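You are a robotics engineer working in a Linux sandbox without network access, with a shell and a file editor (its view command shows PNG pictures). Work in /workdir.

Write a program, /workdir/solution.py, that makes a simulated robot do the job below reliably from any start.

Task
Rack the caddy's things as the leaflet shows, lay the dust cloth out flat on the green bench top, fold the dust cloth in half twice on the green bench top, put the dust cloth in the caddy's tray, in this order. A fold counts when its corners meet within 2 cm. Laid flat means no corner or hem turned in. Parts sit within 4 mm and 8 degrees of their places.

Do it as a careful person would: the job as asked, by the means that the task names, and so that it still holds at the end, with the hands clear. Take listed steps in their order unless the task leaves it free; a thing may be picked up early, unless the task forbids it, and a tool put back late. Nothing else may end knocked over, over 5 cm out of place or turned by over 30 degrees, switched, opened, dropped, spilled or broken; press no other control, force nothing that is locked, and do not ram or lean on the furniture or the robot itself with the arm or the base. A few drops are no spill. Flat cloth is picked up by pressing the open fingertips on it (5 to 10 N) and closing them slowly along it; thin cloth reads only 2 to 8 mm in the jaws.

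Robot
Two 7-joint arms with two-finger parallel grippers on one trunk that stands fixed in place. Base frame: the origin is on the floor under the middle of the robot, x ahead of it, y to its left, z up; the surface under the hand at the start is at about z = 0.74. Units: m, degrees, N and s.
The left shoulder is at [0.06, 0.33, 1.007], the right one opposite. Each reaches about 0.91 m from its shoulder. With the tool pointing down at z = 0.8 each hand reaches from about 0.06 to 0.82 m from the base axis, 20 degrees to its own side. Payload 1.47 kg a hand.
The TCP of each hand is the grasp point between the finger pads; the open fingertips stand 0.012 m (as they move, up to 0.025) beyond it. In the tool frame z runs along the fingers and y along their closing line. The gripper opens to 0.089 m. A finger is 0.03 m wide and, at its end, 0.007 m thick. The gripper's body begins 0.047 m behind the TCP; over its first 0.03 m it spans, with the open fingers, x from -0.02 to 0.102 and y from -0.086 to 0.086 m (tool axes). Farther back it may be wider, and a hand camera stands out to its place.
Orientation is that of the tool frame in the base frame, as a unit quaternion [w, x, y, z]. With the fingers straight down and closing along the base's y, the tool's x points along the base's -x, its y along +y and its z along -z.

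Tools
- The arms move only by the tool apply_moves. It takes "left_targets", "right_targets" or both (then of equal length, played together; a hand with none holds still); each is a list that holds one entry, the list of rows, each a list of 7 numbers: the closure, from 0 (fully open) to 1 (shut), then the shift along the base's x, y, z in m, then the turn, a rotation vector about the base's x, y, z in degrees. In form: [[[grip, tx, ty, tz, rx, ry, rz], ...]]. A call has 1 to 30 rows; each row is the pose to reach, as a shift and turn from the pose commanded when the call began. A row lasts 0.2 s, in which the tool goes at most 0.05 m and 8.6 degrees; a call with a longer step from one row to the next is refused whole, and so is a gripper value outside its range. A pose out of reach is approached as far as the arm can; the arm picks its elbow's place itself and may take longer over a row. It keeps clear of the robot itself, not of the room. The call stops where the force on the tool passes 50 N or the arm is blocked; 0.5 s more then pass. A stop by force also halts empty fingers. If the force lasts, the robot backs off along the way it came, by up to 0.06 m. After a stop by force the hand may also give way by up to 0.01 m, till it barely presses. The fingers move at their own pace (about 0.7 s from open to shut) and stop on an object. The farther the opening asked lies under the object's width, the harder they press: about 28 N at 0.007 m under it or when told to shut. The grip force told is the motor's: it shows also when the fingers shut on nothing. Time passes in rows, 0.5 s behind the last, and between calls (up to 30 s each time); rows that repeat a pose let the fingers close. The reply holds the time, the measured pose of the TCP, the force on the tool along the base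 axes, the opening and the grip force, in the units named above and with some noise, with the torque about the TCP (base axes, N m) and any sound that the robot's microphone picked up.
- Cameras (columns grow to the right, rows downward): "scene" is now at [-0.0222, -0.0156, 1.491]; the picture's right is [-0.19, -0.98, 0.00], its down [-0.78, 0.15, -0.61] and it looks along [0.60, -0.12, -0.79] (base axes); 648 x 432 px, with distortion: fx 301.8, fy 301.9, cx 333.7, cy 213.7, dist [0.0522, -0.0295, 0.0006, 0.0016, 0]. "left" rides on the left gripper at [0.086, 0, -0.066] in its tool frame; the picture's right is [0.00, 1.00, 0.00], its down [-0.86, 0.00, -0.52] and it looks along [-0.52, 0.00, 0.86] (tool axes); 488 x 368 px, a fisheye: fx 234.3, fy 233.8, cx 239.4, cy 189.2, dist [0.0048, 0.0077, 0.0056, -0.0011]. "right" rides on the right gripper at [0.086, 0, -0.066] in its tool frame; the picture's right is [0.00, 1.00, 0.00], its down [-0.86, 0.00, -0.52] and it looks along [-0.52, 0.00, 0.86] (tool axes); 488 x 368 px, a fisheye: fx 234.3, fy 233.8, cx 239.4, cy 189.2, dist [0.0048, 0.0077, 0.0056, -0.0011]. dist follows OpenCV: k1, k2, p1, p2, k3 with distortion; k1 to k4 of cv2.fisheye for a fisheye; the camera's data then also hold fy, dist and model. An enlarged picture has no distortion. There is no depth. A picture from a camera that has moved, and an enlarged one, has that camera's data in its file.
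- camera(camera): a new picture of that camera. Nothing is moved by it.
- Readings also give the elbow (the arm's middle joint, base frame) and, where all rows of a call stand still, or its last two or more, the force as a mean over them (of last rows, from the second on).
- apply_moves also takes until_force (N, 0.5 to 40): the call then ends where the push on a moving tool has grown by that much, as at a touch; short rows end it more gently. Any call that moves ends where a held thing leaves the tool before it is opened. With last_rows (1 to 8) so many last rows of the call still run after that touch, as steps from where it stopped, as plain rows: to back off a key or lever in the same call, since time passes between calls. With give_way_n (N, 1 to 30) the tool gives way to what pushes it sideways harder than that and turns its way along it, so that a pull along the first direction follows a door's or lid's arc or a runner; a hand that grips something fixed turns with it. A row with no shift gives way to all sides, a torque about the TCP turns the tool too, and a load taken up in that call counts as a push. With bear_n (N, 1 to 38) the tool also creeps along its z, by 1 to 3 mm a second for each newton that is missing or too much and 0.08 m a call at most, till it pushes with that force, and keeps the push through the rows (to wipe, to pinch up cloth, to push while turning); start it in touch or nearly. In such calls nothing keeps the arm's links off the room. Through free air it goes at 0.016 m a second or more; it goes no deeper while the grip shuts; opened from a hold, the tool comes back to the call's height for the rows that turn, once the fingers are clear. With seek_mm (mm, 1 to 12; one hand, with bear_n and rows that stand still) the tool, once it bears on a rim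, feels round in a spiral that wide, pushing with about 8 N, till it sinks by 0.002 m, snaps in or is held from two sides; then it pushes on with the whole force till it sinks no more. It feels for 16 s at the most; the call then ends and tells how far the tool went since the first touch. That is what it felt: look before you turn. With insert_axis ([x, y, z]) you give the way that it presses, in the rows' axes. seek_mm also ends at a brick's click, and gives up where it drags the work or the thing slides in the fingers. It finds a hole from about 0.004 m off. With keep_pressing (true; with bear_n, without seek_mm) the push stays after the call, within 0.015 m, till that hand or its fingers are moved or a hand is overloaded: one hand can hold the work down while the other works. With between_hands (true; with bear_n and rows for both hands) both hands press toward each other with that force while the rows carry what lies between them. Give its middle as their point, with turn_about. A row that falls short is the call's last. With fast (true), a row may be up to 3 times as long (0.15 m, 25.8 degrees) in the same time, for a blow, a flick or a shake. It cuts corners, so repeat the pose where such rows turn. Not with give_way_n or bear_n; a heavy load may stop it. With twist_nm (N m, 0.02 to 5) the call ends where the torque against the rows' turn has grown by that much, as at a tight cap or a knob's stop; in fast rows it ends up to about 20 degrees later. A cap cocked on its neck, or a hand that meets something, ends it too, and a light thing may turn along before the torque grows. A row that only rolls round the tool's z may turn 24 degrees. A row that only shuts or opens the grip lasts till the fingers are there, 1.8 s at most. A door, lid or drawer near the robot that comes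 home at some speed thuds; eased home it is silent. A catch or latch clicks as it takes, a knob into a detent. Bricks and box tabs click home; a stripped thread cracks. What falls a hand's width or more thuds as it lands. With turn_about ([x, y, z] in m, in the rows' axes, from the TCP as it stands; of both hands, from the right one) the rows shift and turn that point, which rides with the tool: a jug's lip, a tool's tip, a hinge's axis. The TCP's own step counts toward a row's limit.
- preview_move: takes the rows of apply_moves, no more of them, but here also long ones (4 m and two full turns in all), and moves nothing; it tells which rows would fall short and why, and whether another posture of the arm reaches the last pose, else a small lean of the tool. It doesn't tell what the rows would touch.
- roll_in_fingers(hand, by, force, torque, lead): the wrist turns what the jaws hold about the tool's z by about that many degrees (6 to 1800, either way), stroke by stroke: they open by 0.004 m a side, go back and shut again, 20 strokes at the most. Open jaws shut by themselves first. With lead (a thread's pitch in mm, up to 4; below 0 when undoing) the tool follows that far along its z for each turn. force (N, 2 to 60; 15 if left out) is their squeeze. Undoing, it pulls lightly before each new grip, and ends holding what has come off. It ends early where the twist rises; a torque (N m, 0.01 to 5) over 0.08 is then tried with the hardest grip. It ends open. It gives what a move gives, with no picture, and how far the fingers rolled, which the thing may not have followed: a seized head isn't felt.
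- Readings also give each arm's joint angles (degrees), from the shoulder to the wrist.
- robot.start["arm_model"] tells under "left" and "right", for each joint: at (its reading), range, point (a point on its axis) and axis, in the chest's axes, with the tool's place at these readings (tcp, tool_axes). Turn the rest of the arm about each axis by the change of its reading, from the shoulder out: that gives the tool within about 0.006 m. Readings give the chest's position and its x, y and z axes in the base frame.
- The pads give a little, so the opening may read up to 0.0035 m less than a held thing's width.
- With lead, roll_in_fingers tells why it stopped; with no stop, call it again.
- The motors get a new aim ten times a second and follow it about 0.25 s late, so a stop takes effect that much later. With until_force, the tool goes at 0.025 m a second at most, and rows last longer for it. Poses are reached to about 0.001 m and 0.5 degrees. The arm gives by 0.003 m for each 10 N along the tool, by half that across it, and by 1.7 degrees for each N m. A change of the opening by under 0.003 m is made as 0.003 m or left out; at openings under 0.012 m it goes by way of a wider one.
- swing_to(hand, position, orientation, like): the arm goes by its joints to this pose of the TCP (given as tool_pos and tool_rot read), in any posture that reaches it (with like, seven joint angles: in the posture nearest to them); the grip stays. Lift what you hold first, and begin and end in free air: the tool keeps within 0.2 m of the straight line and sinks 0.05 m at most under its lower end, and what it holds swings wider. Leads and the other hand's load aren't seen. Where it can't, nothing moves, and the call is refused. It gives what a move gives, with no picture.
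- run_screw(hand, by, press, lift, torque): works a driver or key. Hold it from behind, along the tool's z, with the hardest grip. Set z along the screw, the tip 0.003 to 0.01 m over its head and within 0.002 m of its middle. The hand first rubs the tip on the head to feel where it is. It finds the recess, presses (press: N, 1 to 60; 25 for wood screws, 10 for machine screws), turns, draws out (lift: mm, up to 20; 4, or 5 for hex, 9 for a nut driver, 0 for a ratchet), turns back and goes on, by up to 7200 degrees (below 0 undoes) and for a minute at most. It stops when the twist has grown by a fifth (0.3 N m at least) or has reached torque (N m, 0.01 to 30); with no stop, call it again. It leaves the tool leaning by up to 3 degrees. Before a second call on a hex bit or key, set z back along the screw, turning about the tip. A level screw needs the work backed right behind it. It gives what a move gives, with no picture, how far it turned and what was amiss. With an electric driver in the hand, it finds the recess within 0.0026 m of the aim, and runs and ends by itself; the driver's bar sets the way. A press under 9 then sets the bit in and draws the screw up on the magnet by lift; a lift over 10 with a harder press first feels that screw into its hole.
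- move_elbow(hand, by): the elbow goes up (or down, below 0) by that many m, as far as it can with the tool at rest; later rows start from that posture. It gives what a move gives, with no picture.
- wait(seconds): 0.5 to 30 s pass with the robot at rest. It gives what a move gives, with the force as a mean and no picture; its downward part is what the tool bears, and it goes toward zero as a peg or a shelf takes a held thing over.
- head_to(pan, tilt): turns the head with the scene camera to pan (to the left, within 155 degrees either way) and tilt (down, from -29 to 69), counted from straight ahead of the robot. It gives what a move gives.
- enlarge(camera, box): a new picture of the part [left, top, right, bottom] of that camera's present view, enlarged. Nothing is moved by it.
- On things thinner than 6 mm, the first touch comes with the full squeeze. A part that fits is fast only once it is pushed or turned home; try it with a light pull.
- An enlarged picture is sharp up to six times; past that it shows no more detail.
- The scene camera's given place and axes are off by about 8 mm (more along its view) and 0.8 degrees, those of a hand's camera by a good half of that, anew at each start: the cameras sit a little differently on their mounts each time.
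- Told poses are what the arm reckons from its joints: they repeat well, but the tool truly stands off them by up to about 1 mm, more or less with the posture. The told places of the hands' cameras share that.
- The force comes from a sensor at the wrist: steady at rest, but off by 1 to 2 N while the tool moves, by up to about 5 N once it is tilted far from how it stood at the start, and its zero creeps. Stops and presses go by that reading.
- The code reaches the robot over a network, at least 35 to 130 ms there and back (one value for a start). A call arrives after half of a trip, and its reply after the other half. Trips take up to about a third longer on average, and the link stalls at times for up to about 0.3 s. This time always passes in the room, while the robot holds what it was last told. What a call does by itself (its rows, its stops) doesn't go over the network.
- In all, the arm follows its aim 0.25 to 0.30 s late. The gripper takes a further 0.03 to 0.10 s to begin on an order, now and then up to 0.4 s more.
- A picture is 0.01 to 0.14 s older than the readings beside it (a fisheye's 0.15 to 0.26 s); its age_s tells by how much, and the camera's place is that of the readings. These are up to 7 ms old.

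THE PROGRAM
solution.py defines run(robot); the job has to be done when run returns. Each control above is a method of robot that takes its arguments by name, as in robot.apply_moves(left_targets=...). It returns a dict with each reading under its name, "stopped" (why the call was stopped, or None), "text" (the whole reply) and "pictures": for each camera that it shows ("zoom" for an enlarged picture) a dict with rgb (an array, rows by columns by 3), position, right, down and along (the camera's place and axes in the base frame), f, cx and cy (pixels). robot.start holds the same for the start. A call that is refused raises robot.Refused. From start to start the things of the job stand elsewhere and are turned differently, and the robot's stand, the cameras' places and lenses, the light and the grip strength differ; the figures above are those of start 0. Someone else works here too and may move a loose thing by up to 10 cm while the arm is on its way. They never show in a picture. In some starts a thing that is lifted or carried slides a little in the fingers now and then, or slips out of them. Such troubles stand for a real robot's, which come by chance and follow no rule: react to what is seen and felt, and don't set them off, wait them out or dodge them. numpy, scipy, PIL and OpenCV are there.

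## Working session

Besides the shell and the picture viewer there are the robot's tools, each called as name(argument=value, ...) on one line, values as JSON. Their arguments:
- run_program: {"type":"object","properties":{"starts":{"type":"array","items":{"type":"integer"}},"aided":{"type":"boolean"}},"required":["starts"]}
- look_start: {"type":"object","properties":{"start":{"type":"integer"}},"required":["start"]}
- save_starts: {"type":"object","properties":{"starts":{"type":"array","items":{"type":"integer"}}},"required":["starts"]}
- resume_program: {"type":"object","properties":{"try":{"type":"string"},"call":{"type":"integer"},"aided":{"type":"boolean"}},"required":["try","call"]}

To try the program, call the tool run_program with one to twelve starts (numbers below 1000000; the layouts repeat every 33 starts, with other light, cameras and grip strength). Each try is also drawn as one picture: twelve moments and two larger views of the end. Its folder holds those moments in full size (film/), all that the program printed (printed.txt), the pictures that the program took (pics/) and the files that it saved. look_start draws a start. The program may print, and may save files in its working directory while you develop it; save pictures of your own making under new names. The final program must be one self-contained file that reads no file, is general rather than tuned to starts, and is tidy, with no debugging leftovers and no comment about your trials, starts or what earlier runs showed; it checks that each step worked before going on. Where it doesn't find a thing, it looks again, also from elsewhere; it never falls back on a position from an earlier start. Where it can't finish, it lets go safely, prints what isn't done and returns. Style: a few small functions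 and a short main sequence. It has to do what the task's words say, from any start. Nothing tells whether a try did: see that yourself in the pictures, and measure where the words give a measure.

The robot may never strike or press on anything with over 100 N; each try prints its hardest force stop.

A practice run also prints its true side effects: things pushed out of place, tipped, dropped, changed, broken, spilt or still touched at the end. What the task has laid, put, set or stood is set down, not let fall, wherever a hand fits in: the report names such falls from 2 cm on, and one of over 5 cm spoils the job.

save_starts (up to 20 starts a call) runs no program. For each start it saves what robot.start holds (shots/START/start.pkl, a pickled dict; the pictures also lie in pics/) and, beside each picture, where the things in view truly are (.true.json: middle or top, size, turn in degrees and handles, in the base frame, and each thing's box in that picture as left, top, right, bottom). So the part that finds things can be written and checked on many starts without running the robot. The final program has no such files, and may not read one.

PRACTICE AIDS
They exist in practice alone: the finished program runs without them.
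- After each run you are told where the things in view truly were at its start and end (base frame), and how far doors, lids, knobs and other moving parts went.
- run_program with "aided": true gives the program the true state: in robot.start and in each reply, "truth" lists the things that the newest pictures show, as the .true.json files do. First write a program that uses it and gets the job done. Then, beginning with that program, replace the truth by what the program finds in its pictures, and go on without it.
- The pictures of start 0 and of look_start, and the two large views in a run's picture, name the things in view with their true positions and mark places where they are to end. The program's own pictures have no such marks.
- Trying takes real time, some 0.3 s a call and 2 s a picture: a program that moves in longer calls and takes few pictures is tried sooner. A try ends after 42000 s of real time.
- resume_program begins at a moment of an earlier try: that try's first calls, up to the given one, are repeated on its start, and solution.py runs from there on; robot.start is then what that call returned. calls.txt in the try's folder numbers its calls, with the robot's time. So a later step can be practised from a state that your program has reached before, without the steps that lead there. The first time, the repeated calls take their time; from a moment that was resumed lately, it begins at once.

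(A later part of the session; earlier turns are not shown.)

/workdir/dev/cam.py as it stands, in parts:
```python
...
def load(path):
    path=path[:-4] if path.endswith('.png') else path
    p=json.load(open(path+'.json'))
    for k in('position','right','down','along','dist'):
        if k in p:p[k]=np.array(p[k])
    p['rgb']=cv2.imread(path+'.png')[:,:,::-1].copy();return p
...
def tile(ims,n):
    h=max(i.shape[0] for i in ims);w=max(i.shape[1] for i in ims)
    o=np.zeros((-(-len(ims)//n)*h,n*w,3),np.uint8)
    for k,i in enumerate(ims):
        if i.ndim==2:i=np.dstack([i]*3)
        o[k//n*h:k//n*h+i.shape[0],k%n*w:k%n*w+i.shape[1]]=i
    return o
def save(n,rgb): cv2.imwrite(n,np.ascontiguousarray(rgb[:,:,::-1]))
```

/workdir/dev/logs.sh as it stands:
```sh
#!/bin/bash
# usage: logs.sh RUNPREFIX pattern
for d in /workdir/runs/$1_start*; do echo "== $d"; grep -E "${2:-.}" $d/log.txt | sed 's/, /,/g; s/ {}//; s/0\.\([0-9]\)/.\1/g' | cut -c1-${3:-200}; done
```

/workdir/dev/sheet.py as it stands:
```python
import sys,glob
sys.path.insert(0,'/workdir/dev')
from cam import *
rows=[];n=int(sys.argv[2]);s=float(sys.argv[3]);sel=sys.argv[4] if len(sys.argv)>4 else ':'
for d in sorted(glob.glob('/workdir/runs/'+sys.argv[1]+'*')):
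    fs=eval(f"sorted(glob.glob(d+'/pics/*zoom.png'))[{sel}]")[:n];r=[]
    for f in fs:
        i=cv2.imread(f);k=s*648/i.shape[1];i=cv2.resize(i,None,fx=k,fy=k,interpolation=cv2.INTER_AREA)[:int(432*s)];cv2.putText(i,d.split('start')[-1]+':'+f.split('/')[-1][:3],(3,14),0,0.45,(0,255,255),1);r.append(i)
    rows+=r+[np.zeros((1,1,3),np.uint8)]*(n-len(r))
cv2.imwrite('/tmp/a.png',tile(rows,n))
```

run_program(starts=[6,10,14,21,25,28], aided=true)

```text
start 6: the program ran to its end; ended at 178 s after 96 calls; force stops 0; side effects: none; picture: runs/010_start6/film.png
truly, at the start (base frame, m): blue tester pot middle [0.44, -0.435, 0.774], turned -36.0 degrees; green tester pot middle [0.525, -0.317, 0.774], turned -36.0 degrees; red tester pot middle [0.644, -0.402, 0.774], turned -36.0 degrees; roller sleeve middle [0.601, -0.461, 0.796], turned -126.0 degrees; roller sleeve middle [0.559, -0.52, 0.796], turned -126.0 degrees; yellow edging tape middle [0.565, -0.386, 0.758], turned -126.0 degrees; purple edging tape middle [0.518, -0.451, 0.758], turned -126.0 degrees; sanding sponge middle [0.483, -0.376, 0.783], turned 144.0 degrees; dust cloth middle [0.55, 0.362, 0.757], its own corners [[0.678, 0.452, 0.745], [0.469, 0.479, 0.745], [0.412, 0.283, 0.755], [0.636, 0.247, 0.745]], 43% lying open; green bench top top [0.671, -0.02, 0.74], turned -90.0 degrees; caddy's tray top [0.542, -0.419, 0.746], turned -126.0 degrees; paint caddy middle [0.588, -0.452, 0.775], turned -126.0 degrees; leaflet middle [0.83, -0.012, 0.873], turned -91.0 degrees; cloth tray middle [0.55, 0.36, 0.748], turned -98.0 degrees
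truly, at the end (base frame, m): blue tester pot middle [0.44, -0.435, 0.774], turned -36.0 degrees; green tester pot middle [0.525, -0.317, 0.774], turned -36.0 degrees; red tester pot middle [0.644, -0.402, 0.774], turned -36.0 degrees; roller sleeve middle [0.601, -0.461, 0.796], turned -126.0 degrees; roller sleeve middle [0.559, -0.52, 0.796], turned -126.0 degrees; yellow edging tape middle [0.565, -0.386, 0.758], turned -126.0 degrees; purple edging tape middle [0.518, -0.451, 0.758], turned -126.0 degrees; sanding sponge middle [0.483, -0.376, 0.783], turned 144.0 degrees; dust cloth middle [0.517, 0.037, 0.757], its own corners [[0.525, 0.17, 0.741], [0.512, 0.028, 0.779], [0.425, 0.093, 0.741], [0.52, -0.003, 0.741]], 25% lying open; green bench top top [0.671, -0.02, 0.74], turned -90.0 degrees; caddy's tray top [0.542, -0.419, 0.746], turned -126.0 degrees; cloth tray middle [0.55, 0.36, 0.748], turned -98.0 degrees; leaflet middle [0.83, -0.012, 0.873], turned -91.0 degrees

start 10: the program ran to its end; ended at 163 s after 69 calls; force stops 0; side effects: none; picture: runs/010_start10/film.png
truly, at the start (base frame, m): blue tester pot middle [0.452, -0.516, 0.774], turned -1.0 degrees; green tester pot middle [0.454, -0.37, 0.774], turned -1.0 degrees; red tester pot middle [0.6, -0.372, 0.774], turned -1.0 degrees; roller sleeve middle [0.599, -0.445, 0.796], turned -91.0 degrees; roller sleeve middle [0.598, -0.518, 0.796], turned -91.0 degrees; yellow edging tape middle [0.527, -0.404, 0.758], turned -91.0 degrees; purple edging tape middle [0.526, -0.484, 0.758], turned -91.0 degrees; sanding sponge middle [0.453, -0.443, 0.783], turned 179.0 degrees; dust cloth middle [0.587, 0.28, 0.757], its own corners [[0.711, 0.376, 0.745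], [0.501, 0.393, 0.745], [0.452, 0.195, 0.755], [0.678, 0.169, 0.745]], 42% lying open; green bench top top [0.721, -0.02, 0.74], turned -90.0 degrees; caddy's tray top [0.526, -0.444, 0.746], turned -91.0 degrees; paint caddy middle [0.583, -0.445, 0.775], turned -91.0 degrees; cloth tray middle [0.587, 0.278, 0.748], turned -96.0 degrees; leaflet middle [0.862, -0.042, 0.873], turned -93.0 degrees
truly, at the end (base frame, m): blue tester pot middle [0.452, -0.516, 0.774], turned -1.0 degrees; green tester pot middle [0.454, -0.37, 0.774], turned -1.0 degrees; red tester pot middle [0.6, -0.372, 0.774], turned -1.0 degrees; roller sleeve middle [0.599, -0.445, 0.796], turned -91.0 degrees; roller sleeve middle [0.598, -0.518, 0.796], turned -91.0 degrees; yellow edging tape middle [0.527, -0.404, 0.758], turned -91.0 degrees; purple edging tape middle [0.526, -0.484, 0.758], turned -91.0 degrees; sanding sponge middle [0.453, -0.443, 0.783], turned 179.0 degrees; dust cloth middle [0.547, -0.053, 0.743], its own corners [[0.373, -0.197, 0.722], [0.63, -0.214, 0.742], [0.672, 0.093, 0.741], [0.399, 0.121, 0.741]], 90% lying open; green bench top top [0.721, -0.02, 0.74], turned -90.0 degrees; caddy's tray top [0.526, -0.444, 0.746], turned -91.0 degrees; cloth tray middle [0.587, 0.278, 0.748], turned -96.0 degrees; leaflet middle [0.864, -0.042, 0.873], turned -93.0 degrees

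start 14: the program crashed; ended at 60 s after 26 calls; force stops 0; side effects: dust cloth is still touched; picture: runs/010_start14/film.png
truly, at the start (base frame, m): blue tester pot middle [0.634, -0.598, 0.774], turned 94.0 degrees; green tester pot middle [0.488, -0.608, 0.774], turned 94.0 degrees; red tester pot middle [0.478, -0.462, 0.774], turned 94.0 degrees; roller sleeve middle [0.551, -0.457, 0.796], turned 4.0 degrees; roller sleeve middle [0.624, -0.452, 0.796], turned 4.0 degrees; yellow edging tape middle [0.516, -0.533, 0.758], turned 4.0 degrees; purple edging tape middle [0.596, -0.527, 0.758], turned 4.0 degrees; sanding sponge middle [0.561, -0.603, 0.783], turned -86.0 degrees; dust cloth middle [0.44, 0.288, 0.757], its own corners [[0.544, 0.405, 0.745], [0.335, 0.383, 0.745], [0.323, 0.18, 0.755], [0.551, 0.196, 0.745]], 43% lying open; green bench top top [0.571, 0.03, 0.74], turned -90.0 degrees; caddy's tray top [0.556, -0.53, 0.746], turned 4.0 degrees; leaflet middle [0.72, 0.08, 0.873], turned -94.0 degrees; cloth tray middle [0.441, 0.286, 0.748], turned -85.0 degrees; paint caddy middle [0.552, -0.473, 0.775], turned 4.0 degrees
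truly, at the end (base frame, m): green tester pot middle [0.488, -0.608, 0.774], turned 94.0 degrees; red tester pot middle [0.478, -0.462, 0.774], turned 94.0 degrees; roller sleeve middle [0.551, -0.457, 0.796], turned 4.0 degrees; roller sleeve middle [0.624, -0.452, 0.796], turned 4.0 degrees; yellow edging tape middle [0.516, -0.533, 0.758], turned 4.0 degrees; purple edging tape middle [0.596, -0.527, 0.758], turned 4.0 degrees; sanding sponge middle [0.561, -0.603, 0.783], turned -86.0 degrees; dust cloth middle [0.373, -0.07, 0.741], its own corners [[0.564, 0.064, 0.741], [0.297, 0.094, 0.741], [0.227, -0.208, 0.687], [0.517, -0.21, 0.75]], 85% lying open; green bench top top [0.571, 0.03, 0.74], turned -90.0 degrees; caddy's tray top [0.556, -0.53, 0.746], turned 4.0 degrees; leaflet middle [0.72, 0.08, 0.873], turned -94.0 degrees; cloth tray middle [0.441, 0.286, 0.748], turned -85.0 degrees; paint caddy middle [0.552, -0.473, 0.775], turned 4.0 degrees
Traceback (most recent call last):
  File "solution.py", line 259, in run
    C,wy=relay(g,C,'perp',0.05,0.055,yc,x0,way,f'lay{k+2}'); way=-wy
         ~~~~~^^^^^^^^^^^^^^^^^^^^^^^^^^^^^^^^^^^^^^^^^^^^^
  File "solution.py", line 211, in relay
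    goto(g,**{h:make(h,0) for h in SIDE}); grab(g,make)
                                           ~~~~^^^^^^^^
  File "solution.py", line 129, in grab
    todo=pinch(g,gap=gap,force=force,**ps)
  File "solution.py", line 122, in pinch
    g.move(**{h:P(g.at(h),dz=0.03,w=0) for h in ps},step=0.015); g.log('lift',ps)
    ~~~~~~^^^^^^^^^^^^^^^^^^^^^^^^^^^^^^^^^^^^^^^^^^^^^^^^^^^^^
  File "solution.py", line 64, in move
    i=int(r['stopped'].split()[1]); rest=np.array((part+rows)[min(i,len(part)-1):])
ValueError: invalid literal for int() with base 10: 'in'

start 21: the program crashed; ended at 64 s after 26 calls; force stops 0; side effects: dust cloth is still touched; picture: runs/010_start21/film.png
truly, at the start (base frame, m): blue tester pot middle [0.635, -0.641, 0.774], turned 32.0 degrees; green tester pot middle [0.556, -0.518, 0.774], turned 32.0 degrees; red tester pot middle [0.68, -0.44, 0.774], turned 32.0 degrees; roller sleeve middle [0.719, -0.501, 0.796], turned -58.0 degrees; roller sleeve middle [0.758, -0.563, 0.796], turned -58.0 degrees; yellow edging tape middle [0.636, -0.506, 0.758], turned -58.0 degrees; purple edging tape middle [0.679, -0.574, 0.758], turned -58.0 degrees; sanding sponge middle [0.595, -0.579, 0.783], turned -148.0 degrees; dust cloth middle [0.609, 0.321, 0.757], its own corners [[0.723, 0.427, 0.745], [0.513, 0.425, 0.745], [0.482, 0.224, 0.755], [0.71, 0.219, 0.745]], 42% lying open; green bench top top [0.771, -0.02, 0.74], turned -90.0 degrees; caddy's tray top [0.657, -0.54, 0.746], turned -58.0 degrees
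truly, at the end (base frame, m): red tester pot middle [0.68, -0.44, 0.774], turned 32.0 degrees; dust cloth middle [0.542, -0.034, 0.733], its own corners [[0.718, 0.117, 0.741], [0.434, 0.146, 0.681], [0.431, -0.184, 0.656], [0.689, -0.173, 0.749]], 76% lying open; green bench top top [0.771, -0.02, 0.74], turned -90.0 degrees; cloth tray middle [0.609, 0.319, 0.748], turned -91.0 degrees; leaflet middle [0.919, -0.005, 0.873], turned -89.0 degrees; paint caddy middle [0.705, -0.51, 0.775], turned -58.0 degrees
Traceback (most recent call last):
  File "solution.py", line 259, in run
    C,wy=relay(g,C,'perp',0.05,0.055,yc,x0,way,f'lay{k+2}'); way=-wy
         ~~~~~^^^^^^^^^^^^^^^^^^^^^^^^^^^^^^^^^^^^^^^^^^^^^
  File "solution.py", line 211, in relay
    goto(g,**{h:make(h,0) for h in SIDE}); grab(g,make)
                                           ~~~~^^^^^^^^
  File "solution.py", line 129, in grab
    todo=pinch(g,gap=gap,force=force,**ps)
  File "solution.py", line 122, in pinch
    g.move(**{h:P(g.at(h),dz=0.03,w=0) for h in ps},step=0.015); g.log('lift',ps)
    ~~~~~~^^^^^^^^^^^^^^^^^^^^^^^^^^^^^^^^^^^^^^^^^^^^^^^^^^^^^
  File "solution.py", line 64, in move
    i=int(r['stopped'].split()[1]); rest=np.array((part+rows)[min(i,len(part)-1):])
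ValueError: invalid literal for int() with base 10: 'in'

start 25: the program ran to its end; ended at 39 s after 25 calls; force stops 0; side effects: dust cloth is still touched; picture: runs/010_start25/film.png
truly, at the start (base frame, m): blue tester pot middle [0.608, -0.199, 0.774], turned -99.0 degrees; green tester pot middle [0.753, -0.222, 0.774], turned -99.0 degrees; red tester pot middle [0.73, -0.366, 0.774], turned -99.0 degrees; roller sleeve middle [0.658, -0.355, 0.796], turned 171.0 degrees; roller sleeve middle [0.586, -0.343, 0.796], turned 171.0 degrees; yellow edging tape middle [0.709, -0.289, 0.758], turned 171.0 degrees; purple edging tape middle [0.629, -0.276, 0.758], turned 171.0 degrees; sanding sponge middle [0.68, -0.21, 0.783], turned 81.0 degrees; dust cloth middle [0.714, 0.413, 0.757], its own corners [[0.841, 0.505, 0.745], [0.631, 0.528, 0.745], [0.577, 0.331, 0.755], [0.802, 0.299, 0.745]], 43% lying open; green bench top top [0.821, 0.03, 0.74], turned -90.0 degrees; caddy's tray top [0.669, -0.282, 0.746], turned 171.0 degrees; paint caddy middle [0.66, -0.339, 0.775], turned 171.0 degrees
truly, at the end (base frame, m): green tester pot middle [0.753, -0.222, 0.774], turned -99.0 degrees; red tester pot middle [0.73, -0.366, 0.774], turned -99.0 degrees; roller sleeve middle [0.658, -0.355, 0.796], turned 171.0 degrees; roller sleeve middle [0.586, -0.343, 0.796], turned 171.0 degrees; yellow edging tape middle [0.709, -0.289, 0.758], turned 171.0 degrees; purple edging tape middle [0.629, -0.276, 0.758], turned 171.0 degrees; sanding sponge middle [0.68, -0.21, 0.783], turned 81.0 degrees; dust cloth middle [0.712, 0.414, 0.759], its own corners [[0.841, 0.505, 0.745], [0.624, 0.524, 0.745], [0.577, 0.324, 0.754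], [0.802, 0.299, 0.745]], 43% lying open; green bench top top [0.821, 0.03, 0.74], turned -90.0 degrees; caddy's tray top [0.669, -0.282, 0.746], turned 171.0 degrees; cloth tray middle [0.714, 0.41, 0.748], turned -97.0 degrees; leaflet middle [0.931, -0.009, 0.873], turned -91.0 degrees

start 28: the program ran to its end; ended at 186 s after 90 calls; force stops 0; side effects: none; picture: runs/010_start28/film.png
truly, at the start (base frame, m): blue tester pot middle [0.708, -0.55, 0.774], turned 101.0 degrees; green tester pot middle [0.565, -0.579, 0.774], turned 101.0 degrees; red tester pot middle [0.536, -0.435, 0.774], turned 101.0 degrees; roller sleeve middle [0.608, -0.421, 0.796], turned 11.0 degrees; roller sleeve middle [0.68, -0.407, 0.796], turned 11.0 degrees; yellow edging tape middle [0.583, -0.501, 0.758], turned 11.0 degrees; purple edging tape middle [0.662, -0.485, 0.758], turned 11.0 degrees; sanding sponge middle [0.637, -0.564, 0.783], turned -79.0 degrees; dust cloth middle [0.626, 0.422, 0.757], its own corners [[0.735, 0.534, 0.745], [0.525, 0.522, 0.745], [0.504, 0.319, 0.755], [0.732, 0.325, 0.745]], 43% lying open; green bench top top [0.721, 0.08, 0.74], turned -90.0 degrees; caddy's tray top [0.622, -0.493, 0.746], turned 11.0 degrees
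truly, at the end (base frame, m): blue tester pot middle [0.708, -0.55, 0.774], turned 101.0 degrees; green tester pot middle [0.565, -0.579, 0.774], turned 101.0 degrees; red tester pot middle [0.536, -0.435, 0.774], turned 101.0 degrees; roller sleeve middle [0.608, -0.421, 0.796], turned 11.0 degrees; roller sleeve middle [0.68, -0.407, 0.796], turned 11.0 degrees; yellow edging tape middle [0.583, -0.501, 0.758], turned 11.0 degrees; purple edging tape middle [0.662, -0.485, 0.758], turned 11.0 degrees; sanding sponge middle [0.637, -0.564, 0.783], turned -79.0 degrees; dust cloth middle [0.57, -0.04, 0.756], its own corners [[0.596, 0.079, 0.769], [0.559, -0.081, 0.82], [0.459, 0.021, 0.741], [0.572, 0.029, 0.741]], 24% lying open; green bench top top [0.721, 0.08, 0.74], turned -90.0 degrees; caddy's tray top [0.622, -0.493, 0.746], turned 11.0 degrees; cloth tray middle [0.626, 0.42, 0.748], turned -88.0 degrees; leaflet middle [0.858, 0.065, 0.873], turned -96.0 degrees
```

```bash
cd /workdir; dev/logs.sh 010 '^(lay[0-9]|fold|carry|MISS|ABORT|RESULT|strip|packet|off)' 130;  python3 dev/sheet.py 010 9 0.33
```

```text
== /workdir/runs/010_start10
lay1 cloth [[.702,.093,.741],[.388,.099,.709],[.381,-.225,.693],[.671,-.245,.741]] .756 .9
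lay2 cloth [[.739,.114,.741],[.401,.116,.741],[.364,.116,.649],[.448,.048,.741]] .764 .37
lay3 cloth [[.737,-.233,.741],[.599,.051,.741],[.717,.085,.741],[.518,.009,.741]] .78 .51
lay4 cloth [[.373,-.197,.722],[.63,-.214,.742],[.672,.093,.741],[.399,.121,.741]] .768 .9
== /workdir/runs/010_start14
lay1 cloth [[.55,.103,.741],[.284,.094,.741],[.229,-.206,.685],[.515,-.235,.741]] .753 .89
== /workdir/runs/010_start21
lay1 cloth [[.707,.144,.741],[.436,.145,.665],[.427,-.174,.649],[.687,-.195,.742]] .747 .79
== /workdir/runs/010_start25
MISSED ['left','right'] 0
MISSED ['right'] 1
MISSED ['right'] 2
ABORT no grip
== /workdir/runs/010_start28
lay1 cloth [[.694,.174,.741],[.391,.156,.739],[.369,-.137,.728],[.692,-.167,.743]] .768 .92
lay2 cloth [[.743,.183,.744],[.407,.186,.741],[.405,-.151,.746],[.718,-.108,.741]] .762 .98
off [.00208189 .00761245]
fold1 cloth [[.469,.201,.741],[.464,.175,.742],[.474,-.155,.747],[.506,-.123,.746]] .765 .5
RESULT fold1 45 26
strip [.547 .029] 88.3 .335 .16
fold2 cloth [[.528,.17,.741],[.545,.078,.779],[.496,.053,.743],[.509,-.023,.741]] .798 .22
RESULT fold2 194 .22
packet [.553 .062] 107.0 .186 .126
carry cloth [[.65,.124,.758],[.595,-.022,.764],[.5,.056,.741],[.632,.052,.741]] .787 .29
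RESULT carry 165 .29
packet [.581 .011] 83.1 .18 .169
carry cloth [[.596,.079,.769],[.559,-.081,.82],[.459,.021,.741],[.572,.029,.741]] .82 .24
RESULT carry 164 .24
== /workdir/runs/010_start6
lay1 cloth [[.653,.171,.741],[.339,.169,.709],[.332,-.154,.695],[.637,-.167,.741]] .745 .92
MISSED ['left'] 0
lay2 cloth [[.728,.18,.742],[.397,.216,.741],[.354,-.119,.742],[.689,-.147,.741]] .748 1.0
off [.01006905 .00432465]
fold1 cloth [[.466,.215,.741],[.458,.209,.742],[.417,-.125,.748],[.426,-.119,.741]] .758 .53
RESULT fold1 11 10
strip [.527 .037] 83.1 .334 .167
fold2 cloth [[.513,.167,.741],[.542,.107,.777],[.479,.13,.759],[.537,-.005,.741]] .797 .2
RESULT fold2 174 .2
packet [.545 .068] 46.0 .149 .143
carry cloth [[.521,.178,.741],[.539,.032,.761],[.446,.111,.741],[.545,.003,.741]] .785 .29
RESULT carry 177 .29
packet [.534 .049] 51.9 .21 .15
carry cloth [[.525,.17,.741],[.512,.028,.779],[.425,.093,.741],[.52,-.003,.741]] .805 .25
RESULT carry 173 .25
```

View /tmp/a.png

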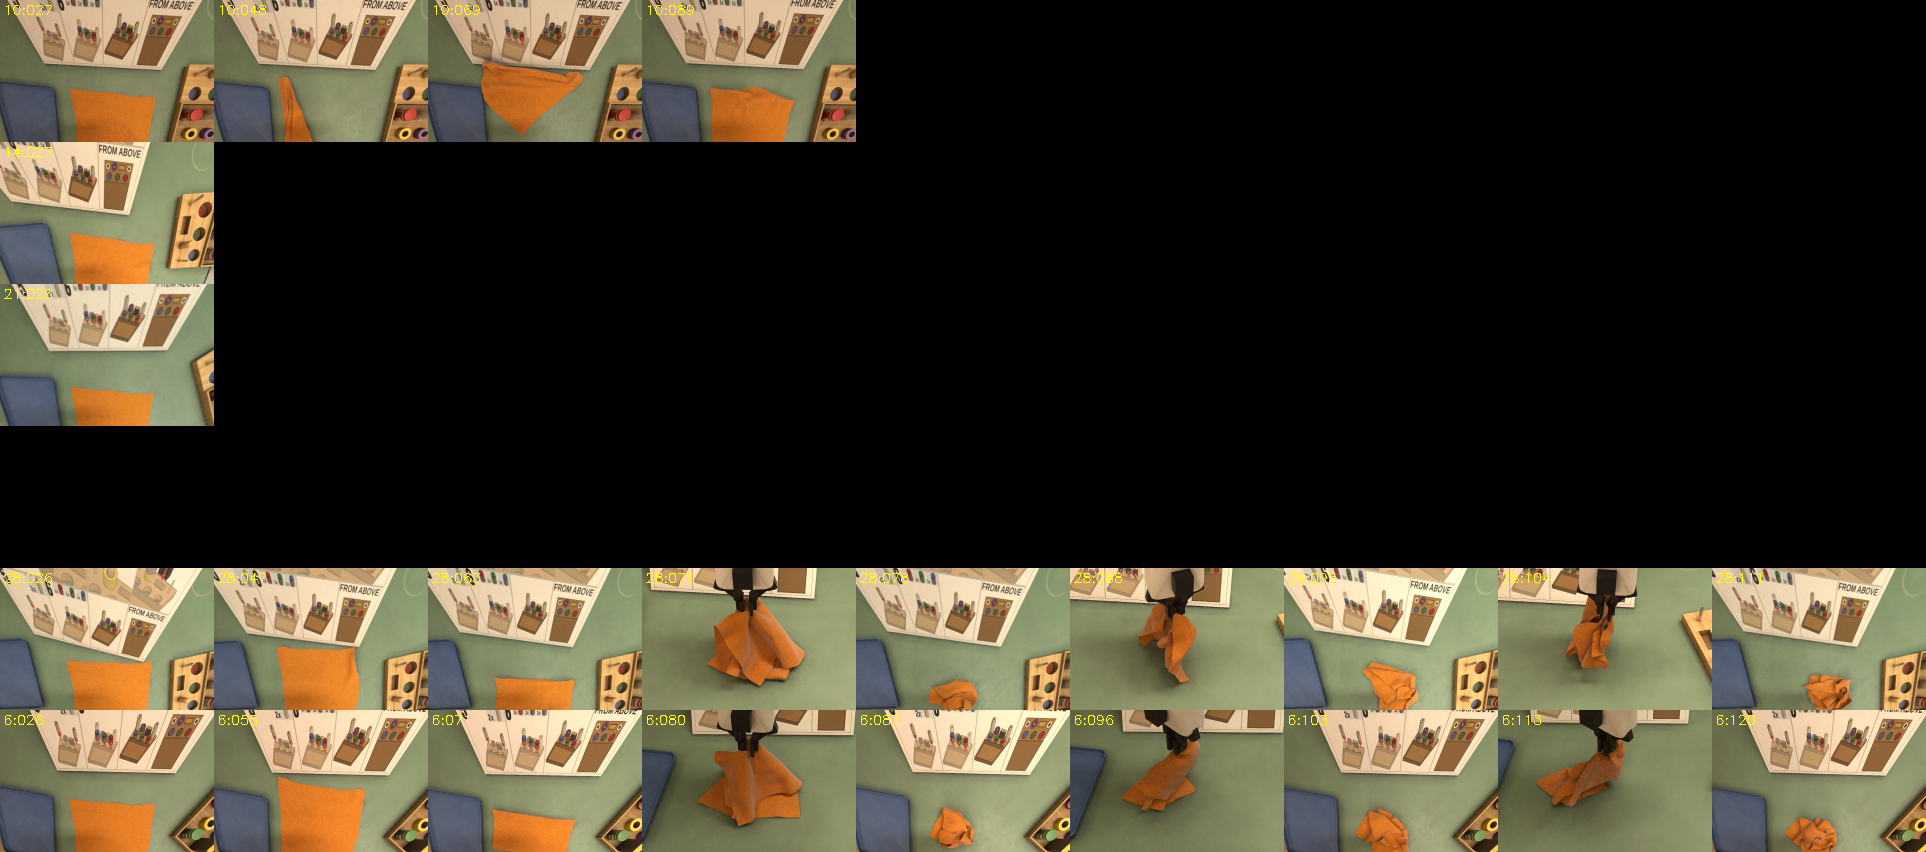

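```bash
cd /workdir; dev/logs.sh 010 '^(bear|shut|lift|MISS|hang|taut|laid t|stopped|ABORT|up)' 190 | sed 's/ g[0-9.]*//g; s/the force on the tool changed.*//' | awk '/==/{n=0} {n++; if(n<(($0 ~ /start(6|28)/)?30:22)) print}' | cut -c1-175 | grep -v -E "^(up)" | head -120
```

```text
== /workdir/runs/010_start10
bear t=17.9 l:[.5298,.3769,.7689] [76.0,.0,-.0] F[-1.5,-.2,7.5] w.046 r:[.4933,.2131,.7732] [76.0,7.0,3.0] F[.3,-.3,1.8] w.0452 
shut t=24.5 l:[.5306,.3773,.7702] [76.0,.0,-.0] F[-.1,.1,6.8] w.0028 r:[.4947,.2162,.773] [76.0,8.0,3.0] F[-.2,-.2,7.4] w.0036 
lift t=26.2 l:[.5281,.377,.7953] [76.0,.0,.0] F[.0,.0,-.3] w.0028 r:[.4944,.2158,.7967] [76.0,7.0,29.0] F[.0,-.1,-.1] w.0028 
hang t=32.8 l:[.5198,.0753,1.1253] [9.0,.0,.0] F[.0,.0,-.2] w.0028 r:[.52,-.1752,1.1247] [9.0,-.0,.0] F[.1,.0,-.2] w.0028 
stopped: stopped in row 5 (left hand): 
taut t=34.4 l:[.5202,.0899,1.1249] [9.0,-.0,-.0] F[.2,-.9,-.2] w.0028 r:[.5197,-.1907,1.1247] [9.0,-.0,.0] F[.2,.6,-.4] w.0028 
laid t=42.5 l:[.412,.0862,.7758] [9.0,.0,-.0] F[.3,.0,5.2] w.0028 r:[.411,-.1868,.7738] [9.0,.0,.0] F[.1,.5,2.1] w.0028 
bear t=56.4 l:[.6855,.0618,.7679] [-5.0,24.0,-2.0] F[-2.0,.4,4.2] w.0488 r:[.6611,-.2123,.7669] [-5.0,24.0,-2.0] F[-1.2,-.4,5.2] w.0504 
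shut t=63.0 l:[.685,.0505,.7699] [-6.0,24.0,-3.0] F[-3.0,-8.9,6.4] w.0028 r:[.663,-.2022,.7694] [-4.0,24.0,-1.0] F[-.4,9.0,7.9] w.0064 
lift t=64.2 l:[.6833,.0516,.7934] [-6.0,24.0,-3.0] F[-1.8,-9.3,.3] w.0028 r:[.6603,-.2023,.7928] [-4.0,24.0,-1.0] F[.9,9.8,-.3] w.0068 
hang t=68.7 l:[.3631,.0791,1.1244] [-.0,.0,.0] F[.4,-17.1,-.7] w.0024 r:[.3615,-.1798,1.1244] [.0,.0,-.0] F[.3,16.7,-.5] w.0088 
stopped: stopped in row 2 (left hand): 
taut t=69.7 l:[.3637,.0801,1.1251] [-1.0,.0,.0] F[.0,.1,-.2] w.0024 r:[.3616,-.1804,1.1243] [1.0,.0,-.0] F[.5,.0,-.1] w.0 
laid t=77.1 l:[.7208,.0773,.7766] [-.0,25.0,.0] F[-1.2,.3,.5] w.0024 r:[.7211,-.1765,.777] [1.0,25.0,-.0] F[.5,-.1,.0] w.0 
bear t=92.8 l:[.4313,.1078,.7729] [-91.0,-.0,-24.0] F[.2,2.5,.1] w.0484 r:[.7094,.1018,.7684] [9.0,.0,32.0] F[.1,-1.5,4.5] w.05 
shut t=99.8 l:[.4338,.1049,.7703] [-9.0,.0,-24.0] F[1.6,2.9,6.7] w.006 r:[.7097,.1047,.7699] [9.0,.0,32.0] F[-1.8,-.2,7.3] w.0024 
lift t=101.8 l:[.4313,.1058,.7969] [-9.0,-.0,-24.0] F[1.2,2.3,.0] w.002 r:[.7083,.1026,.7911] [9.0,.0,32.0] F[-.8,-.1,-.3] w.0024 
hang t=108.7 l:[.3602,.0895,1.1256] [-18.0,-.0,.0] F[-.2,-1.4,-.1] w.002 r:[.3609,-.1885,1.1242] [.0,.0,.0] F[.7,1.3,-.3] w.0024 
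stopped: stopped in row 4 (right hand): 
taut t=11.0 l:[.3607,.0946,1.1249] [-18.0,-.0,-.0] F[-.4,-2.8,-.2] w.002 r:[.361,-.1943,1.1249] [.0,.0,.0] F[.7,2.6,-.3] w.0024 
== /workdir/runs/010_start14
bear t=17.8 l:[.3641,.3723,.7697] [87.0,.0,-.0] F[-.2,-.2,1.2] w.0448 r:[.361,.2043,.7736] [87.0,2.0,3.0] F[.1,-.3,.7] w.0452 
shut t=24.4 l:[.3661,.3727,.77] [87.0,.0,-.0] F[.4,.2,7.1] w.0028 r:[.3624,.2082,.7733] [87.0,2.0,3.0] F[.1,-1.0,7.7] w.0032 
lift t=25.5 l:[.3639,.3727,.7986] [87.0,.0,-1.0] F[.1,.1,.2] w.0028 r:[.3608,.2059,.7984] [86.0,2.0,3.0] F[.4,.1,-.3] w.0032 
hang t=3.4 l:[.5201,.0858,1.1241] [9.0,-.0,.0] F[.4,.4,.6] w.0028 r:[.521,-.1645,1.1242] [9.0,-.0,.0] F[.4,.0,-.1] w.0032 
stopped: stopped in row 6 (left hand): 
taut t=32.1 l:[.5204,.0999,1.1241] [9.0,-.0,-.0] F[.5,-1.1,.1] w.0028 r:[.5203,-.1806,1.1241] [9.0,-.0,.0] F[.3,1.5,.0] w.0032 
laid t=38.4 l:[.2626,.096,.7759] [9.0,.0,-.0] F[1.1,.2,8.4] w.0028 r:[.2603,-.1773,.7726] [9.0,-.0,.0] F[.7,-.1,.4] w.0032 
bear t=51.7 l:[.5327,.0726,.7683] [-6.0,24.0,-2.0] F[-1.9,.6,7.0] w.0496 r:[.5025,-.2019,.7668] [-6.0,24.0,-3.0] F[-1.2,-1.0,6.1] w.0508 
shut t=58.3 l:[.5311,.0644,.7701] [-6.0,24.0,-4.0] F[-.9,-9.8,7.8] w.0084 r:[.505,-.1925,.7696] [-5.0,24.0,-1.0] F[.6,11.2,7.0] w.0024 
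stopped: stopped in row 3 (left hand): the held thing left the tool; the commanded pose is now the 
== /workdir/runs/010_start21
bear t=19.2 l:[.5439,.4106,.7691] [81.0,.0,-.0] F[-1.0,-.4,6.6] w.0461 r:[.5227,.2454,.7733] [81.0,5.0,3.0] F[-.5,-.2,1.4] w.0455 
shut t=25.8 l:[.5446,.4108,.7707] [81.0,1.0,.0] F[.2,-.1,7.1] w.0029 r:[.5244,.249,.7732] [81.0,5.0,3.0] F[-.2,-.5,7.9] w.0032 
lift t=27.8 l:[.5419,.4108,.7958] [81.0,-.0,.0] F[.2,.2,.0] w.0029 r:[.5231,.2494,.7966] [81.0,5.0,29.0] F[-.2,-.1,.2] w.0029 
hang t=32.8 l:[.5201,.1249,1.1246] [9.0,.0,.0] F[.5,.1,.1] w.0029 r:[.52,-.124,1.1248] [9.0,.0,.0] F[.1,1.3,.0] w.0029 
stopped: stopped in row 6 (left hand): 
taut t=34.5 l:[.5202,.1406,1.1244] [9.0,.0,-.0] F[.1,-1.7,-.4] w.0029 r:[.5203,-.1402,1.1238] [9.0,.0,-.0] F[-.2,1.5,.0] w.0029 
laid t=43.1 l:[.4204,.1372,.7742] [9.0,.0,-.0] F[.1,.2,-.1] w.0029 r:[.4198,-.1374,.773] [9.0,-.0,.0] F[-.1,.1,.0] w.0029 
bear t=56.1 l:[.6915,.1123,.7686] [-3.0,24.0,-2.0] F[-1.4,.2,5.6] w.0493 r:[.6747,-.1627,.767] [-3.0,24.0,-1.0] F[-2.2,.1,6.2] w.0499 
shut t=62.7 l:[.6924,.1056,.7699] [-4.0,25.0,-2.0] F[-.4,-5.0,7.0] w.0035 r:[.6762,-.1559,.7696] [-3.0,25.0,-1.0] F[-.2,6.6,8.7] w.0032 
stopped: stopped in row 3 (left hand): the held thing left the tool; the commanded pose is now the 
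== /workdir/runs/010_start25
bear t=18.8 l:[.6587,.5107,.7815] [75.0,-.0,-.0] F[-.2,.0,.2] w.0451 r:[.6146,.3357,.7886] [75.0,14.0,5.0] F[-.8,.5,.5] w.0449 
shut t=2.5 l:[.6587,.5106,.7758] [75.0,-.0,-.0] F[.0,.3,.2] w.0 r:[.6144,.3361,.7882] [75.0,14.0,5.0] F[-.5,.7,.6] w.0 
lift t=21.9 l:[.6586,.5106,.8061] [75.0,-.0,-.0] F[-.2,.1,.2] w.0 r:[.6131,.3361,.8183] [75.0,13.0,5.0] F[.0,.7,.5] w.0 
MISSED ['left','right'] 0
bear t=26.6 l:[.6658,.5037,.7837] [74.0,.0,.0] F[-.2,.1,.1] w.0524 r:[.6253,.3356,.7905] [75.0,16.0,58.0] F[-.7,1.0,.8] w.0532 
shut t=29.9 l:[.6693,.5042,.7705] [74.0,1.0,.0] F[.6,-.1,6.9] w.0016 r:[.6255,.3358,.7913] [75.0,16.0,58.0] F[.0,.4,.6] w.0 
lift t=31.1 l:[.6659,.5043,.7954] [74.0,.0,.0] F[-.3,.3,.1] w.0016 r:[.6248,.3354,.8207] [75.0,16.0,58.0] F[-.6,.7,-.2] w.0 
MISSED ['right'] 1
bear t=35.7 r:[.6344,.3322,.812] [74.0,16.0,57.0] F[-.3,.9,.1] w.0612 
shut t=37.7 r:[.6341,.3329,.8122] [74.0,16.0,57.0] F[.0,.6,.8] w.0 
lift t=39.1 r:[.6338,.3326,.8424] [74.0,16.0,57.0] F[-.5,.6,.8] w.0 
MISSED ['right'] 2
ABORT norip
== /workdir/runs/010_start28
bear t=17.3 l:[.5553,.51,.7689] [84.0,.0,-.0] F[-1.0,-.8,6.7] w.0452 r:[.5433,.344,.7734] [84.0,4.0,34.0] F[-.2,-.8,3.1] w.0452 
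shut t=23.7 l:[.5555,.5101,.7704] [84.0,1.0,-.0] F[.3,.9,6.0] w.0032 r:[.5431,.3464,.7742] [84.0,4.0,34.0] F[-.4,-.8,5.3] w.0032 
lift t=25.4 l:[.5539,.5094,.7962] [84.0,-.0,-.0] F[-.2,.3,.2] w.0029 r:[.5431,.3458,.7979] [84.0,4.0,34.0] F[-.1,.0,-.3] w.0023 
hang t=3.9 l:[.5206,.1453,1.1249] [9.0,.0,.0] F[.0,.0,.3] w.0029 r:[.5195,-.1055,1.1235] [9.0,.0,.0] F[-.4,.6,-.5] w.0023 
stopped: stopped in row 5 (right hand): 
taut t=32.6 l:[.5197,.1608,1.1235] [9.0,-.0,-.0] F[-.3,-1.6,.5] w.0029 r:[.5195,-.1208,1.1245] [9.0,.0,.0] F[.1,2.0,-.3] w.0023 
laid t=39.7 l:[.4107,.1572,.7739] [9.0,.0,.0] F[-.3,.1,1.1] w.0029 r:[.4113,-.1163,.7755] [9.0,1.0,.0] F[-.4,.7,5.8] w.0023 
bear t=52.7 l:[.6799,.141,.7684] [-1.0,24.0,-.0] F[-2.2,.3,6.1] w.0491 r:[.6777,-.1354,.7672] [-.0,24.0,.0] F[-2.7,.0,5.5] w.05 
shut t=59.1 l:[.6801,.1286,.7707] [-1.0,24.0,-2.0] F[-.6,-1.2,8.1] w.0032 r:[.6779,-.1248,.7694] [.0,25.0,1.0] F[-1.3,1.9,7.3] w.0036 
lift t=6.3 l:[.6776,.1284,.7932] [-1.0,24.0,-1.0] F[-.6,-11.7,-.2] w.0032 r:[.6758,-.1247,.7933] [.0,24.0,1.0] F[-.2,11.6,-.2] w.0036 
hang t=64.8 l:[.3619,.1476,1.1252] [-1.0,.0,-.0] F[.4,-24.1,-.6] w.0023 r:[.3614,-.1078,1.125] [.0,-.0,.0] F[-.6,23.8,-.4] w.0023 
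stopped: stopped in row 2 (left hand): 
taut t=65.8 l:[.3616,.1444,1.1263] [-1.0,.0,.0] F[-.1,-8.1,.2] w.0023 r:[.3599,-.1036,1.126] [.0,-.0,1.0] F[-.2,7.7,-.1] w.0023 
laid t=72.4 l:[.7207,.1424,.7757] [-1.0,25.0,-.0] F[-.5,-2.1,-.3] w.002 r:[.7216,-.1013,.7778] [.0,26.0,-.0] F[-.5,2.5,1.4] w.0023 
bear t=87.3 l:[.5753,.1591,.7621] [87.0,.0,-.0] F[-1.2,.3,7.5] w.0599 r:[.564,-.104,.7623] [-93.0,.0,.0] F[-1.1,-1.4,6.9] w.0596 
shut t=94.1 l:[.5751,.1587,.766] [87.0,.0,-.0] F[-.2,-.2,7.9] w.0029 r:[.5646,-.103,.7661] [-92.0,1.0,.0] F[-1.8,-.7,7.7] w.0032 
lift t=95.3 l:[.5727,.1602,.7909] [87.0,.0,-.0] F[-.5,.4,-.1] w.0029 r:[.563,-.1038,.7917] [-92.0,.0,.0] F[.0,-.2,.0] w.0023 
bear t=116.9 r:[.5479,.0302,.7629] [-2.0,.0,.0] F[-.8,-1.2,7.1] w.0605 
shut t=119.9 r:[.5489,.0316,.7669] [-2.0,.0,.0] F[.3,.9,7.5] w.0112 
== /workdir/runs/010_start6
bear t=18.4 l:[.4962,.4621,.7694] [74.0,.0,-.0] F[-1.8,-1.0,7.2] w.0452 r:[.4537,.2981,.7729] [74.0,8.0,29.0] F[-.1,-.1,.5] w.0449 
shut t=2.9 l:[.4972,.4626,.7703] [74.0,1.0,.0] F[.4,.3,6.0] w.0024 r:[.4558,.3027,.7732] [74.0,9.0,29.0] F[-.2,.3,6.6] w.0024 
lift t=22.1 l:[.4949,.4619,.7955] [74.0,.0,.0] F[-.4,.4,.2] w.0024 r:[.455,.3012,.7969] [74.0,9.0,29.0] F[-.1,.0,.2] w.0024 
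hang t=27.4 l:[.5201,.1446,1.1244] [9.0,-.0,-.0] F[-.3,.0,.2] w.0024 r:[.52,-.1048,1.1243] [9.0,-.0,-.0] F[.1,.1,.4] w.0024 
stopped: stopped in row 6 (left hand): 
taut t=29.2 l:[.5194,.1612,1.1238] [9.0,-.0,-.0] F[.3,-1.3,-.6] w.0024 r:[.5199,-.1221,1.1248] [9.0,-.0,-.0] F[-.2,1.5,.0] w.0024 
laid t=36.2 l:[.3602,.1585,.7732] [9.0,.0,-.0] F[-.2,.2,.0] w.0024 r:[.3613,-.1178,.7741] [9.0,.0,.0] F[.2,-.7,4.0] w.0024 
bear t=48.6 l:[.6377,.1402,.7685] [-2.0,24.0,-1.0] F[-2.3,.8,6.0] w.0488 r:[.6249,-.1353,.7665] [-2.0,24.0,-1.0] F[-1.8,-.1,5.2] w.0508 
shut t=51.2 l:[.6391,.1387,.7696] [-3.0,24.0,-1.0] F[-1.6,-1.2,8.2] w.0 r:[.6262,-.1328,.7683] [-2.0,25.0,-1.0] F[.0,1.8,7.2] w.0024 
lift t=53.2 l:[.6374,.1406,.7932] [-3.0,24.0,-1.0] F[-.1,-.3,-.4] w.0 r:[.6238,-.1363,.7924] [-2.0,24.0,-1.0] F[.0,.3,-.2] w.0024 
MISSED ['left'] 0
bear t=58.5 l:[.6316,.13,.766] [-2.0,24.0,-2.0] F[-1.5,.1,4.2] w.0585 
shut t=6.8 l:[.632,.1247,.7703] [-3.0,25.0,-2.0] F[-.2,-4.5,7.4] w.0065 
lift t=62.0 l:[.6297,.1262,.7935] [-3.0,24.0,-2.0] F[-.5,-5.9,-.5] w.002 
hang t=66.6 l:[.3122,.1496,1.1242] [.0,.0,.0] F[.0,-11.8,-.9] w.002 r:[.3118,-.1103,1.1247] [.0,.0,.0] F[-.1,1.9,-.5] w.0024 
stopped: stopped in row 2 (right hand): 
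taut t=67.7 l:[.3123,.1481,1.1247] [.0,.0,-.0] F[.2,-6.7,-.3] w.002 r:[.3107,-.1085,1.1252] [1.0,.0,.0] F[.1,6.9,.1] w.0024 
laid t=74.3 l:[.6716,.1464,.7758] [-.0,25.0,.0] F[-.5,-2.0,-.5] w.002 r:[.6715,-.1053,.7762] [.0,25.0,-.0] F[-.5,2.4,.2] w.0024 
bear t=89.6 l:[.5605,.1729,.7643] [83.0,-.0,-.0] F[-.4,.8,7.5] w.0503 r:[.5255,-.1079,.7638] [-97.0,.0,-.0] F[-1.7,-.8,7.3] w.05 
shut t=92.1 l:[.56,.1731,.7663] [83.0,.0,-.0] F[-.8,.9,7.0] w.0024 r:[.526,-.1071,.7654] [-97.0,.0,.0] F[-.5,-.6,8.3] w.0024 
```

```bash
cd /workdir; grep -h -A4 '^strip' runs/010_start6/log.txt runs/010_start28/log.txt; grep -h -A3 '^fold1' runs/009_start6/log.txt runs/009_start10/log.txt runs/009_start43/log.txt | grep -v fold1; python3 - <<'E'
import sys,glob; sys.path.insert(0,'/workdir/dev')
from cam import *
fs=sorted(glob.glob('/workdir/runs/010_start25/pics/0[1-9]*.png'))[:4]+[sorted(glob.glob('/workdir/runs/010_start%d/pics/*left.png'%s))[2] for s in(10,6)]+['/workdir/runs/010_start6/pics/055_zoom.png','/workdir/runs/010_start28/pics/047_zoom.png']
print(fs)
save('/tmp/a.png',tile([cv2.resize(load(f)['rgb'],(488,368)) for f in fs],4))
E
```

```text
strip [0.527 0.037] 83.1 0.334 0.167
bear t=115.0 r:[0.5271, 0.0372, 0.7598] [-7.0, 0.0, 0.0] F[-0.7, -0.8, 5.4] w0.07 g1.3 
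shut t=117.7 r:[0.5289, 0.0369, 0.7663] [-7.0, -0.0, 0.0] F[-0.3, -1.9, 7.6] w0.0116 g27.5 
lift t=118.9 r:[0.5261, 0.036, 0.792] [-7.0, -0.0, 0.0] F[0.3, -0.3, 0.2] w0.0112 g27.8 
up t=121.7 r:[0.5274, 0.0367, 0.9238] [-7.0, -0.0, -0.0] F[0.0, -0.4, -0.2] w0.0112 g27.5 
--
strip [0.547 0.029] 88.3 0.335 0.16
bear t=116.9 r:[0.5479, 0.0302, 0.7629] [-2.0, 0.0, 0.0] F[-0.8, -1.2, 7.1] w0.0605 g1.7 
shut t=119.9 r:[0.5489, 0.0316, 0.7669] [-2.0, 0.0, 0.0] F[0.3, 0.9, 7.5] w0.0112 g27.5 
lift t=121.9 r:[0.5466, 0.0299, 0.7907] [-2.0, -0.0, 0.0] F[0.0, 0.1, -0.2] w0.0104 g28.6 
up t=123.9 r:[0.5464, 0.0296, 0.9293] [-2.0, -0.0, 0.0] F[-0.4, 0.0, -0.3] w0.0104 g27.4 
bear t=118.6 r:[0.5114, 0.0026, 0.7639] [-0.0, 0.0, -0.0] F[-1.2, -1.4, 9.2] w0.0496 g2.0 
shut t=121.5 r:[0.5133, 0.0027, 0.766] [-1.0, 0.0, 0.0] F[-0.4, -1.9, 10.2] w0.0044 g28.0 
lift t=122.8 r:[0.5103, 0.0012, 0.7889] [-1.0, -0.0, -0.0] F[0.2, -0.2, -0.1] w0.0044 g27.9 
--
bear t=200.8 r:[0.571, -0.0739, 0.7645] [0.0, -0.0, 0.0] F[-1.6, -1.3, 7.2] w0.0504 g1.2 
shut t=203.1 r:[0.5722, -0.0728, 0.7668] [0.0, 0.0, 0.0] F[0.9, -0.1, 5.2] w0.0036 g27.2 
lift t=204.3 r:[0.5701, -0.0745, 0.7923] [0.0, -0.0, -0.0] F[0.3, -0.1, -0.4] w0.0036 g27.3 
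--
bear t=129.5 r:[0.5723, -0.0721, 0.7663] [6.0, -0.0, 0.0] F[-1.6, -0.4, 8.1] w0.0384 g0.7 
shut t=132.3 r:[0.5738, -0.072, 0.7675] [5.0, 0.0, 0.0] F[-0.3, -1.0, 7.6] w0.0019 g25.5 
lift t=133.5 r:[0.5717, -0.0727, 0.7925] [5.0, -0.0, -0.0] F[0.3, 0.0, -0.2] w0.0019 g26.0 
['/workdir/runs/010_start25/pics/014_left.png', '/workdir/runs/010_start25/pics/015_right.png', '/workdir/runs/010_start25/pics/022_right.png', '/workdir/runs/010_start25/pics/030_right.png', '/workdir/runs/010_start10/pics/035_left.png', '/workdir/runs/010_start6/pics/034_left.png', '/workdir/runs/010_start6/pics/055_zoom.png', '/workdir/runs/010_start28/pics/047_zoom.png']
```

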